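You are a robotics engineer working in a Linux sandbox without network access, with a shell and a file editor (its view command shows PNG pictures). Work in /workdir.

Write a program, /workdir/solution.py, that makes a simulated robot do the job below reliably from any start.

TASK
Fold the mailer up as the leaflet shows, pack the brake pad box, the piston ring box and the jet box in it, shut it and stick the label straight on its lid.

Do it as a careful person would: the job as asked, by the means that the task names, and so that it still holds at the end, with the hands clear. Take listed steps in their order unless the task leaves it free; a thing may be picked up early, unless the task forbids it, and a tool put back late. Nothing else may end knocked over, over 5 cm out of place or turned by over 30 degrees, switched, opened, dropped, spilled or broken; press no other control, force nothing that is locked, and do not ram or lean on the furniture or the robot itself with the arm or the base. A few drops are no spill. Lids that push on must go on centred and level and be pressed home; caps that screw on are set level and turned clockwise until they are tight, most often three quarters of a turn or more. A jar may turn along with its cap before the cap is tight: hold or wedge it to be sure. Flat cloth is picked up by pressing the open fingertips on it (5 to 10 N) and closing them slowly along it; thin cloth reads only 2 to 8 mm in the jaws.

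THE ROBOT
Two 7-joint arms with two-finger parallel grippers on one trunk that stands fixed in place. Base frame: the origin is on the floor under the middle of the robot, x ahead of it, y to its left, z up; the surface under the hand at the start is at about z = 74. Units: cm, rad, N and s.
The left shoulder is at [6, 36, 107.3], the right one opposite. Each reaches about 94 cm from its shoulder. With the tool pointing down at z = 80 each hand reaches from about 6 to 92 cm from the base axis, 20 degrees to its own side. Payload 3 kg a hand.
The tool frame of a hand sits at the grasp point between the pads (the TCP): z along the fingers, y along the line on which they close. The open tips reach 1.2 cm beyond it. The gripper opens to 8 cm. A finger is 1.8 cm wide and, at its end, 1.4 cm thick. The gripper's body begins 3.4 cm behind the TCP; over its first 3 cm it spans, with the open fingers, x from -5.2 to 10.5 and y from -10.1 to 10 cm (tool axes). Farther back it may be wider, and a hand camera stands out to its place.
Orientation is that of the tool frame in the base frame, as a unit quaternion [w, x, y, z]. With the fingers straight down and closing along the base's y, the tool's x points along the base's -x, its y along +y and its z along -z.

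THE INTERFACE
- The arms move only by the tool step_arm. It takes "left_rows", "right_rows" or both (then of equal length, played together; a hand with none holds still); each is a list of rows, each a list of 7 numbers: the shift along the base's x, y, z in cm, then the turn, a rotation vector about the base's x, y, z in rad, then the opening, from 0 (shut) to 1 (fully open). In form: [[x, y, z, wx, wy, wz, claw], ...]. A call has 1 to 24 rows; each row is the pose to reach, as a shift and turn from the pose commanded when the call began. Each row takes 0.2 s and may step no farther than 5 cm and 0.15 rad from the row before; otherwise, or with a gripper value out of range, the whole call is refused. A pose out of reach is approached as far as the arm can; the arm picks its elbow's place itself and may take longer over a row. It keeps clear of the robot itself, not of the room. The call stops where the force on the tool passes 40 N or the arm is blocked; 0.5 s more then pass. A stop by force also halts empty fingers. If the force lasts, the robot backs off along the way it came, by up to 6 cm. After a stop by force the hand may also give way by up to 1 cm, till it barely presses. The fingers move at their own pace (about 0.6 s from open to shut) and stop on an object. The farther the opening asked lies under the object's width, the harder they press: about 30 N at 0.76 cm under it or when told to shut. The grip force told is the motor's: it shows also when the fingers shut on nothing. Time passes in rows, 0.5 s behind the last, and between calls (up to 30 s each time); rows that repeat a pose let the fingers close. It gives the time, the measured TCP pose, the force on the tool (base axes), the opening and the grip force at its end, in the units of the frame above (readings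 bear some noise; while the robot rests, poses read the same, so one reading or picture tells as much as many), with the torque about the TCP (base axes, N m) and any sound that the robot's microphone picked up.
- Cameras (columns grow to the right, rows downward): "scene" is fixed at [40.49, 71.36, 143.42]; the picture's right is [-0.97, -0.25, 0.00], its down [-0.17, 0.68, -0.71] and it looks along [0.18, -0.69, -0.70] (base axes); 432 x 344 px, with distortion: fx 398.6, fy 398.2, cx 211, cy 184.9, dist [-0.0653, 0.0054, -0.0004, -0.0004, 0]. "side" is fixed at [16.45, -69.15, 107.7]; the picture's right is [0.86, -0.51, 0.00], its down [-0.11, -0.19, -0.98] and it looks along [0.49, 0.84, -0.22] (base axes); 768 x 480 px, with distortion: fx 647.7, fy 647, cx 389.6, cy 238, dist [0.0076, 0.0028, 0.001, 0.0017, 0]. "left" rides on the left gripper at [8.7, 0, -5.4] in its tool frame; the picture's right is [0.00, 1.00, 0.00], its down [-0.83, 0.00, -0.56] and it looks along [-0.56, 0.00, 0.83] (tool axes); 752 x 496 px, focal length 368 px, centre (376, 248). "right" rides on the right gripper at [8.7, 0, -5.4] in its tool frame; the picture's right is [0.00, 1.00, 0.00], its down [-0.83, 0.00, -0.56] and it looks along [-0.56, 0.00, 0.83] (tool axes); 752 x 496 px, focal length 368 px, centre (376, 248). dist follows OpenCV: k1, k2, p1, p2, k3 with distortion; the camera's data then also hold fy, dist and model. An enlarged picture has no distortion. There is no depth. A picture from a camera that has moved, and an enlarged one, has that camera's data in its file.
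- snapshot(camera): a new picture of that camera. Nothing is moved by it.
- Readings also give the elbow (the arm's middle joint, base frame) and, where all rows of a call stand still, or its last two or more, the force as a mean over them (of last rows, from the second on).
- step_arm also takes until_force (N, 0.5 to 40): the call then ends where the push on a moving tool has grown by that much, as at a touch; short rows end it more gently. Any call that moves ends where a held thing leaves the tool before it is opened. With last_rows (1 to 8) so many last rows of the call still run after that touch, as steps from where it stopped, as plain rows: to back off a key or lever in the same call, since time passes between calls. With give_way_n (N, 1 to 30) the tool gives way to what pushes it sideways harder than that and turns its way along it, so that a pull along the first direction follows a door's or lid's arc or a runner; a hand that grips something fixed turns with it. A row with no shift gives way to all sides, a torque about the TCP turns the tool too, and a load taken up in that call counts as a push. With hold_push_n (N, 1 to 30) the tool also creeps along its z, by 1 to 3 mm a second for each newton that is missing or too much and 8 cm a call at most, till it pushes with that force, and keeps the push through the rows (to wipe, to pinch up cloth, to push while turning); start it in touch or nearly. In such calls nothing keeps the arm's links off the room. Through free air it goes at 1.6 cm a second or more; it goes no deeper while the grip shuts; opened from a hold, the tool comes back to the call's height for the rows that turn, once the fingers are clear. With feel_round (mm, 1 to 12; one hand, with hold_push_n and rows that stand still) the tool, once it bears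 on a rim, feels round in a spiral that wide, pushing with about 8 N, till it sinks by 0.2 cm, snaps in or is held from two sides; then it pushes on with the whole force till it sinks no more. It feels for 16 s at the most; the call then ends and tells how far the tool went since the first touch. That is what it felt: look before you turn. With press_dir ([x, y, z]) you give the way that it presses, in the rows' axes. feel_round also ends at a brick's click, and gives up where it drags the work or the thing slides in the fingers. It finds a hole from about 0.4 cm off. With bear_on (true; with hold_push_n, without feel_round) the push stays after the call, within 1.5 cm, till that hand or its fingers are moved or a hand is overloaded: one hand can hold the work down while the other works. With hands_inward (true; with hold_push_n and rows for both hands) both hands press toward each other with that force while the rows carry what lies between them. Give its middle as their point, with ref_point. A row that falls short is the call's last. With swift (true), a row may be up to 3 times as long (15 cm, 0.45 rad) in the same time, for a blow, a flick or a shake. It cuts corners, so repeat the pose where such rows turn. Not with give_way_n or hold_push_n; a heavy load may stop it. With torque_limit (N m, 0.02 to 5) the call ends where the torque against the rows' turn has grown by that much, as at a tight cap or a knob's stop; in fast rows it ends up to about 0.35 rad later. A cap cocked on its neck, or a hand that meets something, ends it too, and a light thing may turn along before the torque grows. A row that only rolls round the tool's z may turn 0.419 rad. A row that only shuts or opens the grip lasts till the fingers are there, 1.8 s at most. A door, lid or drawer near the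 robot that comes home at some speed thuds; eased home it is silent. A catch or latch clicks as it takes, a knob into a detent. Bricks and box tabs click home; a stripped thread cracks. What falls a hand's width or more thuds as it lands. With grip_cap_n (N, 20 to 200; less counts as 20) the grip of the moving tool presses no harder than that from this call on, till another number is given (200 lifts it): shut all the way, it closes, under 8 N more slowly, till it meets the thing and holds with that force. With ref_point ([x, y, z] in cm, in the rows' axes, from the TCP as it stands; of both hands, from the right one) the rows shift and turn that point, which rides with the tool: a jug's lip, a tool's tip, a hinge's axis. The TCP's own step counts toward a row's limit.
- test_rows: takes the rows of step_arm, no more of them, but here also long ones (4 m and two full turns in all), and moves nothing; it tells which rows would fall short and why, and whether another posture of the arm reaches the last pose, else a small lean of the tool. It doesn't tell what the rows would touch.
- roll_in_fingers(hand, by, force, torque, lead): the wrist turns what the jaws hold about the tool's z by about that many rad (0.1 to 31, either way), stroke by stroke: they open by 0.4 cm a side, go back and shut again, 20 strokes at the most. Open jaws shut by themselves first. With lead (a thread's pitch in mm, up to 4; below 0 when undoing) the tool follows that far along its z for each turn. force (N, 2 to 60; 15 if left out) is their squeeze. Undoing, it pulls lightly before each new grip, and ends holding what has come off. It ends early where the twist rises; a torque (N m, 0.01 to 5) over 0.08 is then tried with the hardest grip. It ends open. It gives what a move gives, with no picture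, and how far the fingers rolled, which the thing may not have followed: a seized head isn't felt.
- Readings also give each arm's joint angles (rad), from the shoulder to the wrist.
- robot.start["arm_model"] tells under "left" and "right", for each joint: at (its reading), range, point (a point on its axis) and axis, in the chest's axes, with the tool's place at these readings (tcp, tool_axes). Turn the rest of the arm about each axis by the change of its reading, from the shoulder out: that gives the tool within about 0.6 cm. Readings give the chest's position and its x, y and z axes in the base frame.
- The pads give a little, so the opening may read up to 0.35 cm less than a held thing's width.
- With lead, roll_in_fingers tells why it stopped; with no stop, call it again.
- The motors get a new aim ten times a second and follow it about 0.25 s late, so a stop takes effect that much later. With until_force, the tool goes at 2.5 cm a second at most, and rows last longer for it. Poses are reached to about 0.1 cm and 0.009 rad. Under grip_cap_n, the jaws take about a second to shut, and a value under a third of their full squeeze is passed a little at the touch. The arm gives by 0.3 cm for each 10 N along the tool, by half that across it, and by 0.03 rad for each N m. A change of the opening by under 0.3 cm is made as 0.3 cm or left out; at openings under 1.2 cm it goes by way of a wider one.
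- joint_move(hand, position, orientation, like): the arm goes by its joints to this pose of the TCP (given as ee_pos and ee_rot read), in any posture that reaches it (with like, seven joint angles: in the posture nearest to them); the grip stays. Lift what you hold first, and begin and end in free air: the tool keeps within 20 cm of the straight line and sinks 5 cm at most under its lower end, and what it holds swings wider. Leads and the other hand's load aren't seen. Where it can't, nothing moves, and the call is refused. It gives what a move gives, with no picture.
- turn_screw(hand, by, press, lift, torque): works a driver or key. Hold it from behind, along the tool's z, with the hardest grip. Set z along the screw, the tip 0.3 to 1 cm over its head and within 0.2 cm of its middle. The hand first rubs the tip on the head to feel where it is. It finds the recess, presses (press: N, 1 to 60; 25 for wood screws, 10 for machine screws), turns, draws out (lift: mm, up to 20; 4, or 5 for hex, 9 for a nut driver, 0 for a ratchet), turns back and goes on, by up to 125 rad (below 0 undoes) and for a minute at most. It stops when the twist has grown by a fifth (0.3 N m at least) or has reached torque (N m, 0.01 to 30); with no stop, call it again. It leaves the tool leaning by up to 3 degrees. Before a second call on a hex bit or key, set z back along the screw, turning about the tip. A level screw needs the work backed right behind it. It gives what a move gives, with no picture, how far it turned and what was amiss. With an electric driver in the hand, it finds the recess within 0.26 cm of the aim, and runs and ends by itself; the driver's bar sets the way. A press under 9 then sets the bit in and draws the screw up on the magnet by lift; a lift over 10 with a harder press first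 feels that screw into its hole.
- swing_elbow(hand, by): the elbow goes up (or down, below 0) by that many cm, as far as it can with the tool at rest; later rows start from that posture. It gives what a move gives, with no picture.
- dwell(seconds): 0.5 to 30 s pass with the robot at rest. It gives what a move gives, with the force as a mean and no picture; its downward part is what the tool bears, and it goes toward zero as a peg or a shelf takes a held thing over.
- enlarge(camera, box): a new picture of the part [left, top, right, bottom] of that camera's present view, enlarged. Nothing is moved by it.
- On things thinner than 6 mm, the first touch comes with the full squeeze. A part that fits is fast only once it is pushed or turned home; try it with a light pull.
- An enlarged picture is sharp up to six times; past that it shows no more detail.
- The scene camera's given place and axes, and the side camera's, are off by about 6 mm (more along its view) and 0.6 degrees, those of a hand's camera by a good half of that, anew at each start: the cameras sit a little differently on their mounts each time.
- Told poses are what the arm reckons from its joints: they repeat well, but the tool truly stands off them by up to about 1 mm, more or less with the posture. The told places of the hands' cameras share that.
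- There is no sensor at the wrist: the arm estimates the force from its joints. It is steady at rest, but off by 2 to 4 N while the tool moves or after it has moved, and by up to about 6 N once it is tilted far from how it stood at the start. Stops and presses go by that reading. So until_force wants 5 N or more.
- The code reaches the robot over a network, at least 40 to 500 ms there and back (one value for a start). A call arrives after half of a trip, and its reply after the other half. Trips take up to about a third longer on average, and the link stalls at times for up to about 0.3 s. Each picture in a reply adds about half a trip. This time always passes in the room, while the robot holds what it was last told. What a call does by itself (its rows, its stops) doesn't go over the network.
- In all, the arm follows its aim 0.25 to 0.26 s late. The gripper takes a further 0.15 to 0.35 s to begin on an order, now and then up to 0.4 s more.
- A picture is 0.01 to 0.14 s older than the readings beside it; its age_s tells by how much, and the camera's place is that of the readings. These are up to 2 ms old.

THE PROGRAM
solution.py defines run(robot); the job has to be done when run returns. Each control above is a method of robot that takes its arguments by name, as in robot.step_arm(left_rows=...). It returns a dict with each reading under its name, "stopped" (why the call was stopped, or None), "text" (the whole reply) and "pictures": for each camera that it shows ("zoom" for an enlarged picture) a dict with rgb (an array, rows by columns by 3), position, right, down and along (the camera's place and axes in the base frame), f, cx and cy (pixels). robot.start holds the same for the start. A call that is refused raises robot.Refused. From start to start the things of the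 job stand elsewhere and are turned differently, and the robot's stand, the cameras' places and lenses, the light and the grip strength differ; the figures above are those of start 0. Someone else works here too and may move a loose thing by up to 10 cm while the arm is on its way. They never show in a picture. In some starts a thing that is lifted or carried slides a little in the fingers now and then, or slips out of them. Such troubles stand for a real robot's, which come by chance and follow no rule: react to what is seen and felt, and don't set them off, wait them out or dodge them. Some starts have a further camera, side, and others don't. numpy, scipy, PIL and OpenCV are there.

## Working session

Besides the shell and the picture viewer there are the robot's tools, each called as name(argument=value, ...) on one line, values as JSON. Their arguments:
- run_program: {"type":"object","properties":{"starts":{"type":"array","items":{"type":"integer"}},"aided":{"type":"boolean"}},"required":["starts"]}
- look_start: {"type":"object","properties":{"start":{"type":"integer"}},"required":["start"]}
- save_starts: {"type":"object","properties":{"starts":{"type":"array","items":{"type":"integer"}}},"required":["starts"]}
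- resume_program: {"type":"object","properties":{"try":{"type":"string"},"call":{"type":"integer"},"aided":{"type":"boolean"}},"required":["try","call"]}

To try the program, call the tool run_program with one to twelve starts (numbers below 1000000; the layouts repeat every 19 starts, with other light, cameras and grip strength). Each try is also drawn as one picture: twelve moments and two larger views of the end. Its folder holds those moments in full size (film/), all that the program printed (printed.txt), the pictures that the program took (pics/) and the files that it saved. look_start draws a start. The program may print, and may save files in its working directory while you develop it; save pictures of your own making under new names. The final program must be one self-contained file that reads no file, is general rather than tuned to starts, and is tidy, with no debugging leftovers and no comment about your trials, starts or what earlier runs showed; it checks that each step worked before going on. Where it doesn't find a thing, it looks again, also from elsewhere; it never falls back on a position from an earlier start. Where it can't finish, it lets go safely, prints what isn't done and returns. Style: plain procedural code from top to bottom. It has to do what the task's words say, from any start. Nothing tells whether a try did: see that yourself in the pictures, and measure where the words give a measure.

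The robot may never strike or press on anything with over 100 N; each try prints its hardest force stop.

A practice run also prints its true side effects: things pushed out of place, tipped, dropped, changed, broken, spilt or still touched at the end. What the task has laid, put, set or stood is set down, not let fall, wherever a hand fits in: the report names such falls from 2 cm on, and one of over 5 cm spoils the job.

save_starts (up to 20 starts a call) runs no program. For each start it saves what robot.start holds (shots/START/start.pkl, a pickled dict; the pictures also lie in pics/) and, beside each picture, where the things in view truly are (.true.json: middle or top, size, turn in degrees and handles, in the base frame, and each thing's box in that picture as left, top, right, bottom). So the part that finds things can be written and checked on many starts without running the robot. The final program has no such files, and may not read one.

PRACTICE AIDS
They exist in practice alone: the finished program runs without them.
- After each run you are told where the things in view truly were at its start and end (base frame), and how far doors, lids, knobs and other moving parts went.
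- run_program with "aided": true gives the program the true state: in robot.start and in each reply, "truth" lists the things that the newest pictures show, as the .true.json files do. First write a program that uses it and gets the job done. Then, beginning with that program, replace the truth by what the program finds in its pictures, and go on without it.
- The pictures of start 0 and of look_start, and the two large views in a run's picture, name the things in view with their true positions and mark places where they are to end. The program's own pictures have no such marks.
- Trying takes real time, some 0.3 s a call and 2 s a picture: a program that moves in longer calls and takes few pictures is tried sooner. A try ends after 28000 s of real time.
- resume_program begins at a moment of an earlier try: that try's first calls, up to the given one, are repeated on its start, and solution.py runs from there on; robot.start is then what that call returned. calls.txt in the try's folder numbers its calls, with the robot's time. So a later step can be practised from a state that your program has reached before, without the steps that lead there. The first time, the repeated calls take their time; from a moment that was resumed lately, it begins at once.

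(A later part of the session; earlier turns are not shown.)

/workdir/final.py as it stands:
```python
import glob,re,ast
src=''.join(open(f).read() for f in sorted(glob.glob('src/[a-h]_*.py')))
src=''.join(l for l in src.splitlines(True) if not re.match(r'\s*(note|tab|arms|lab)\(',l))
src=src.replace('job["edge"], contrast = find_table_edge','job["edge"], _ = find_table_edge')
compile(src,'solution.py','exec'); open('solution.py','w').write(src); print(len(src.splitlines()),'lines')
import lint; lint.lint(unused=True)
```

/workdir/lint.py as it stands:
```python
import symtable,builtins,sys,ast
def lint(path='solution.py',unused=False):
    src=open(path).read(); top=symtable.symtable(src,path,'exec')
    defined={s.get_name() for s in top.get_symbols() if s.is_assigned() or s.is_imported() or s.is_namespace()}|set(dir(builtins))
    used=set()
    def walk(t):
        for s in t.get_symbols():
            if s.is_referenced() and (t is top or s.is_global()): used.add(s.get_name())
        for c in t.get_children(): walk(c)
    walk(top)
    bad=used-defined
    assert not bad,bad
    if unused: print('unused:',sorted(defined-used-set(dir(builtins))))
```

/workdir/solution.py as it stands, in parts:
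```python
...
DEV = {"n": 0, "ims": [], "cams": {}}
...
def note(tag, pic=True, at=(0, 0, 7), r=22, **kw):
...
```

View /workdir/v/b.png

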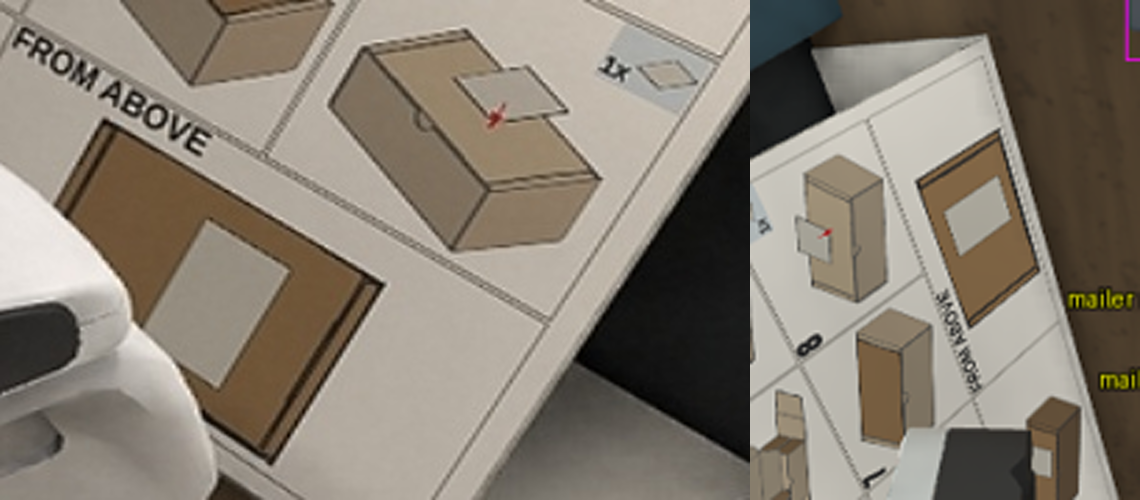

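```bash
cd /workdir && python3 final.py && sed -n '/^# -.* shut/,/^# -.* the label/p' solution.py; sed -n '/^def check_label/,$p' solution.py | tail -n +10; head -40 solution.py
```

```text
1883 lines
unused: ['run']
# ---------------------------------------------------------------- shutting

LID_AT = 6.4  # Where the upright lid stands along the mailer.
WING_DRIFT = 0.4  # How far the mailer gives way while its wings are folded.


def move_mailer_in():
    """Slide the packed mailer to where both arms can work on its lid, well away from the feeder."""
    x, y, z = job["box"][:3, 3]
    place = upright(max(x, 46), max(y, job["label"][1, 3] + 30, -2), z, yaw_of(job["edge"]))
    if np.linalg.norm(place[:2, 3] - (x, y)) > 2.5:
        hold_front_wall(RIGHT)
        slide_mailer(RIGHT, shift(x - place[0, 3], 0, 0) @ place)
        slide_mailer(RIGHT, place)
        let_go_of_front_wall(RIGHT)
        look_into_mailer(LEFT)
        go_park(LEFT)


def hold_flap(hand):
    """Pinch the tuck flap from above, near the wing that the other hand is going to fold."""
    grip = in_box(tool((LID_AT, -4 * hand, 21.7 + TIP), -Z, hand * Y))
    go({hand: [park(hand), (shift(0, 0, 7) @ grip, 6)]})
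    go({hand: grip}, step=1.0)
    go({hand: [(None, 1.3)] * 3})
    pinch(hand, 1, "the tuck flap")


def let_go_of_flap(hand):
    unpinch(hand)
    go({hand: [(None, 5), (None, 5), shift(0, 0, 8) @ aim[hand]]}, step=1.5)


def beside_lid(hand, front, rear, y):
    """A hand that comes in level from its side, with its pads at these places along the mailer."""
    return in_box(tool(((front + rear) / 2, y * hand, 13.6), (0, -hand * cos(8), -sin(8)), Z) @ shift(0, 0, -TIP)), rear - front


def wing_way(hand):
    """One finger leads the wing round its crease while the other stays behind the lid."""
    way = []
    for angle in range(0, 161, 5):
        radius = np.interp(angle, (60, 130), (4.2, 2.9))
        front = LID_AT - radius * sin(angle) + 0.15 * cos(angle) + FINGER * np.clip((100 - angle) / 25, 0, 1)
        rear = max(front + 1.3, LID_AT + np.interp(angle, (110, 150), (1.4, 0.2)))
        way.append(beside_lid(hand, front, rear, WING_Y + radius * cos(angle) + 0.15 * sin(angle)))
    return way


def fold_wing(hand):
    outside, behind = (beside_lid(hand, 9.0, 10.3, y) for y in (18, 12.9))
    go({hand: [park(hand), (shift(*(4 * hand * job["box"][:3, 1] + 6 * Z)) @ outside[0], 1.3), outside]})
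    go({hand: behind}, step=2)
    way = wing_way(hand)
    go({hand: way[:19]}, step=0.5)
    go({hand: way[19:]}, step=0.25)


def release_wing(hand):
    if jaws[hand] == 0:
        unpinch(hand)
    go({hand: wing_way(hand)[:17:-1]}, step=0.4)
    go({hand: shift(*(5 * hand * job["box"][:3, 1])) @ aim[hand]}, step=1.5)
    go({hand: shift(*(6 * hand * job["box"][:3, 1] + 8 * Z)) @ aim[hand]})
    go_park(hand)


def fold_wings():
    """Fold both wings in; the right hand stays on its wing and keeps the lid upright."""
    hold_flap(RIGHT)
    fold_wing(LEFT)
    go({LEFT: beside_lid(LEFT, LID_AT - 1.15, LID_AT + 0.15, 5.3)}, step=0.25)
    wait(8)
    release_wing(LEFT)
    let_go_of_flap(RIGHT)
    go_park(RIGHT)
    hold_flap(LEFT)
    fold_wing(RIGHT)
    go({RIGHT: beside_lid(RIGHT, LID_AT - 0.8, LID_AT + 0.5, 6.0)})
    pinch(RIGHT, 2, "a wing")
    let_go_of_flap(LEFT)
    job["box"] = in_box(shift(WING_DRIFT, 0, 0))


def lid_frame(lid):
    """The lid's frame when it has come this far from upright: x runs to the flap's crease, z out of its inner face."""
    return turn(Y, -lid, vec(HALF_DEPTH + 0.1, 0, 7.26)) @ shift(HALF_DEPTH + 0.15, 0, 7.26) @ turn(Y, -89)


def over_flap(hand, lid, flap, room=0.0, radius=4.2):
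    """The hand across the flap's crease: one fingertip on the flap, the other this far off the lid."""
    across, along = vec(sin(33), 0, cos(33)), vec(-cos(33), 0, sin(33))
    touch = vec(12 + radius * cos(flap) + 0.15 * sin(flap), -2 * hand, radius * sin(flap) - 0.15 * cos(flap))
    pad = touch - across * FINGER * np.clip((65 - flap) / 20, 0, 1)
    width = max(1.3, (pad[2] + 0.15 + room) / cos(33))
    return in_box(lid_frame(lid) @ tool(pad - across * width / 2, along, hand * Y) @ shift(0, 0, -TIP)), width


def fold_flap(hand):
    behind = shift(*(1.5 * job["box"][:3, 0])) @ over_flap(hand, 0, 0)[0]
    go({hand: [(shift(0, 0, 7) @ behind, 1.3), behind]})
    go({hand: [over_flap(hand, 0, flap, 1.5) for flap in range(0, 91, 5)]}, step=0.4)
    closing = ((96, 1.5), (102, 1.2), (108, 0.8), (110, 0.4), (110, 0.2), (110, 0.2))
    go({hand: [over_flap(hand, 0, flap, room) for flap, room in closing]}, step=0.3)


def hold_side_wall(hand):
    """Press on the outer edge of a side wall's top, leaning out of the lid's way."""
    spot = in_box(tool((-0.5, 10.05 * hand, RIM - 0.1), (0, -hand * sin(40), -cos(40)), hand * Y)) @ shift(0, 0, -TIP)
    outward = hand * job["box"][:3, 1]
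    go({hand: [(shift(*(6 * outward + 10 * Z)) @ spot, 4.5), shift(*(1.5 * outward + 3 * Z)) @ spot]})
    press_down(hand, spot, 10)


def lower_lid(hand):
    """Lead the flap in behind the front wall; where it lands on that wall, lift it and push it farther in."""
    hold_side_wall(-hand)
    go({hand: [over_flap(hand, lid, 117, -0.2) for lid in range(2, 51, 2)]}, step=0.4)
    for _ in range(4):
        if move({hand: [over_flap(hand, lid, 117, -0.2) for lid in range(52, 67, 2)]}, step=0.4, until_force=10):
            leave(-hand, -2 * hand * job["box"][:3, 1] + 3 * Z)
            go({-hand: shift(*(-5 * hand * job["box"][:3, 1] + 8 * Z)) @ aim[-hand]})
            go_park(-hand)
            return
        go({hand: over_flap(hand, 50, 117, -0.2)}, step=0.4)
        job["box"] = in_box(shift(0.3, 0, 0))
        go({hand: over_flap(hand, 50, 117, -0.2)}, step=0.4)
    raise Failed("the tuck flap did not go in")


def on_lid(hand, lid, tilt, width, radius=8.4):
    """The hand with its rear fingertip on the lid and the other out in front of it."""
    tip = apply(lid_frame(lid), (radius, -2 * hand, -CARD / 2))
    return in_box(tool(tip, (sin(tilt), 0, -cos(tilt)), hand * Y) @ shift(0, -hand * width / 2, -TIP)), width


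def push_lid_down(hand):
    """Press the lid home; the fingertips then stand lower than the tops of the side walls."""
    go({hand: [on_lid(hand, 67, 20, 5.0), on_lid(hand, 69, 10, 5.5), on_lid(hand, 72, 0, 6.2)]}, step=0.4, spin=0.05)
    go({hand: [on_lid(hand, lid, 0, 6.2) for lid in range(74, 87, 2)]}, step=0.3)
    for push in (12, 18, 25):
        move({hand: shift(0, 0, -1.5) @ on_lid(hand, 86, 0, 6.2)[0]}, step=0.1, until_force=push)
        height = measured(hand)[2, 3] - TIP - job["box"][2, 3]
        wait(3)
        go({hand: shift(0, 0, 2.5) @ aim[hand]}, step=1)
        if height < RIM:
            go({hand: shift(0, 0, 12) @ aim[hand]})
            return
    raise Failed("the lid did not go down")


# ---------------------------------------------------------------- the label

# ---------------------------------------------------------------- the job

def fold_mailer():
    survey()
    locate_label()
    drag_to_edge()
    take_front_wall()
    crease_back_wall()
    fold_front_ears()
    fold_back_ears()
    fold_side_wall(RIGHT, 2)
    hold_front_wall(RIGHT)
    release_back_wall(LEFT)
    slide_back()
    fold_side_wall(LEFT, 1)
    make_room()
    let_go_of_front_wall(RIGHT)


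def shut_mailer():
    move_mailer_in()
    fold_wings()
    fold_flap(LEFT)
    release_wing(RIGHT)
    lower_lid(LEFT)
    push_lid_down(LEFT)
    go_park(LEFT)


def label_mailer():
    take_label()
    look_into_mailer(LEFT)
    go_park(LEFT)
    lay_label()
    press_label()
    check_label()


def let_go():
    """Set down a box that is still held, open the fingers and draw both hands clear."""
    pins.clear()
    for hand in (LEFT, RIGHT):
        aim[hand] = measured(hand)
    if jaws[LEFT] == 0 and opening(LEFT) > 3:
        set_down()
    for hand in (LEFT, RIGHT):
        set_jaws(hand, min(8, opening(hand) + 2))
        move({hand: aim[hand] @ shift(0, 0, -6)}, step=1.0)
        move({hand: shift(0, 0, 10) @ aim[hand]}, step=2.0)


def run(robot):
    begin(robot)
    left_to_do = ["folding the mailer", "packing the boxes", "shutting the lid", "sticking the label on"]
    try:
        fold_mailer()
        left_to_do.pop(0)
        pack()
        left_to_do.pop(0)
        shut_mailer()
        left_to_do.pop(0)
        label_mailer()
        print("The mailer is folded, packed, shut and labelled.")
    except (Failed, robot.Refused, ValueError) as trouble:
        print(f"Stopped because {trouble}. Not done: {', '.join(left_to_do)}.")
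        let_go()
"""Fold a mailer from its flat blank, pack three boxes, shut it and label it."""
import re

import cv2
import numpy as np
from scipy.optimize import least_squares
from scipy.signal import fftconvolve
from scipy.spatial.transform import Rotation

LEFT, RIGHT = 1, -1
NAME = {LEFT: "left", RIGHT: "right"}
X, Y, Z = np.eye(3)
CARD = 0.3
TIP = 1.2
FINGER = 1.4
SHOULDER = np.array((6.0, 36.0))


# ---------------------------------------------------------------- geometry

def vec(*values):
    return np.array(values, float)


def unit(v):
    return np.asarray(v, float) / np.linalg.norm(v)


def sin(degrees):
    return np.sin(np.radians(degrees))


def cos(degrees):
    return np.cos(np.radians(degrees))


def wrap(degrees, period=360):
    return (degrees + period / 2) % period - period / 2
```

```bash
cd /workdir && cp solution.py bak/final_141.py && rm -rf bak/src_141 && cp -r src bak/src_141 && awk 'length>140' solution.py | wc -l; grep -c "DEV\|note(\|truth" solution.py
```

```text
0
0
```

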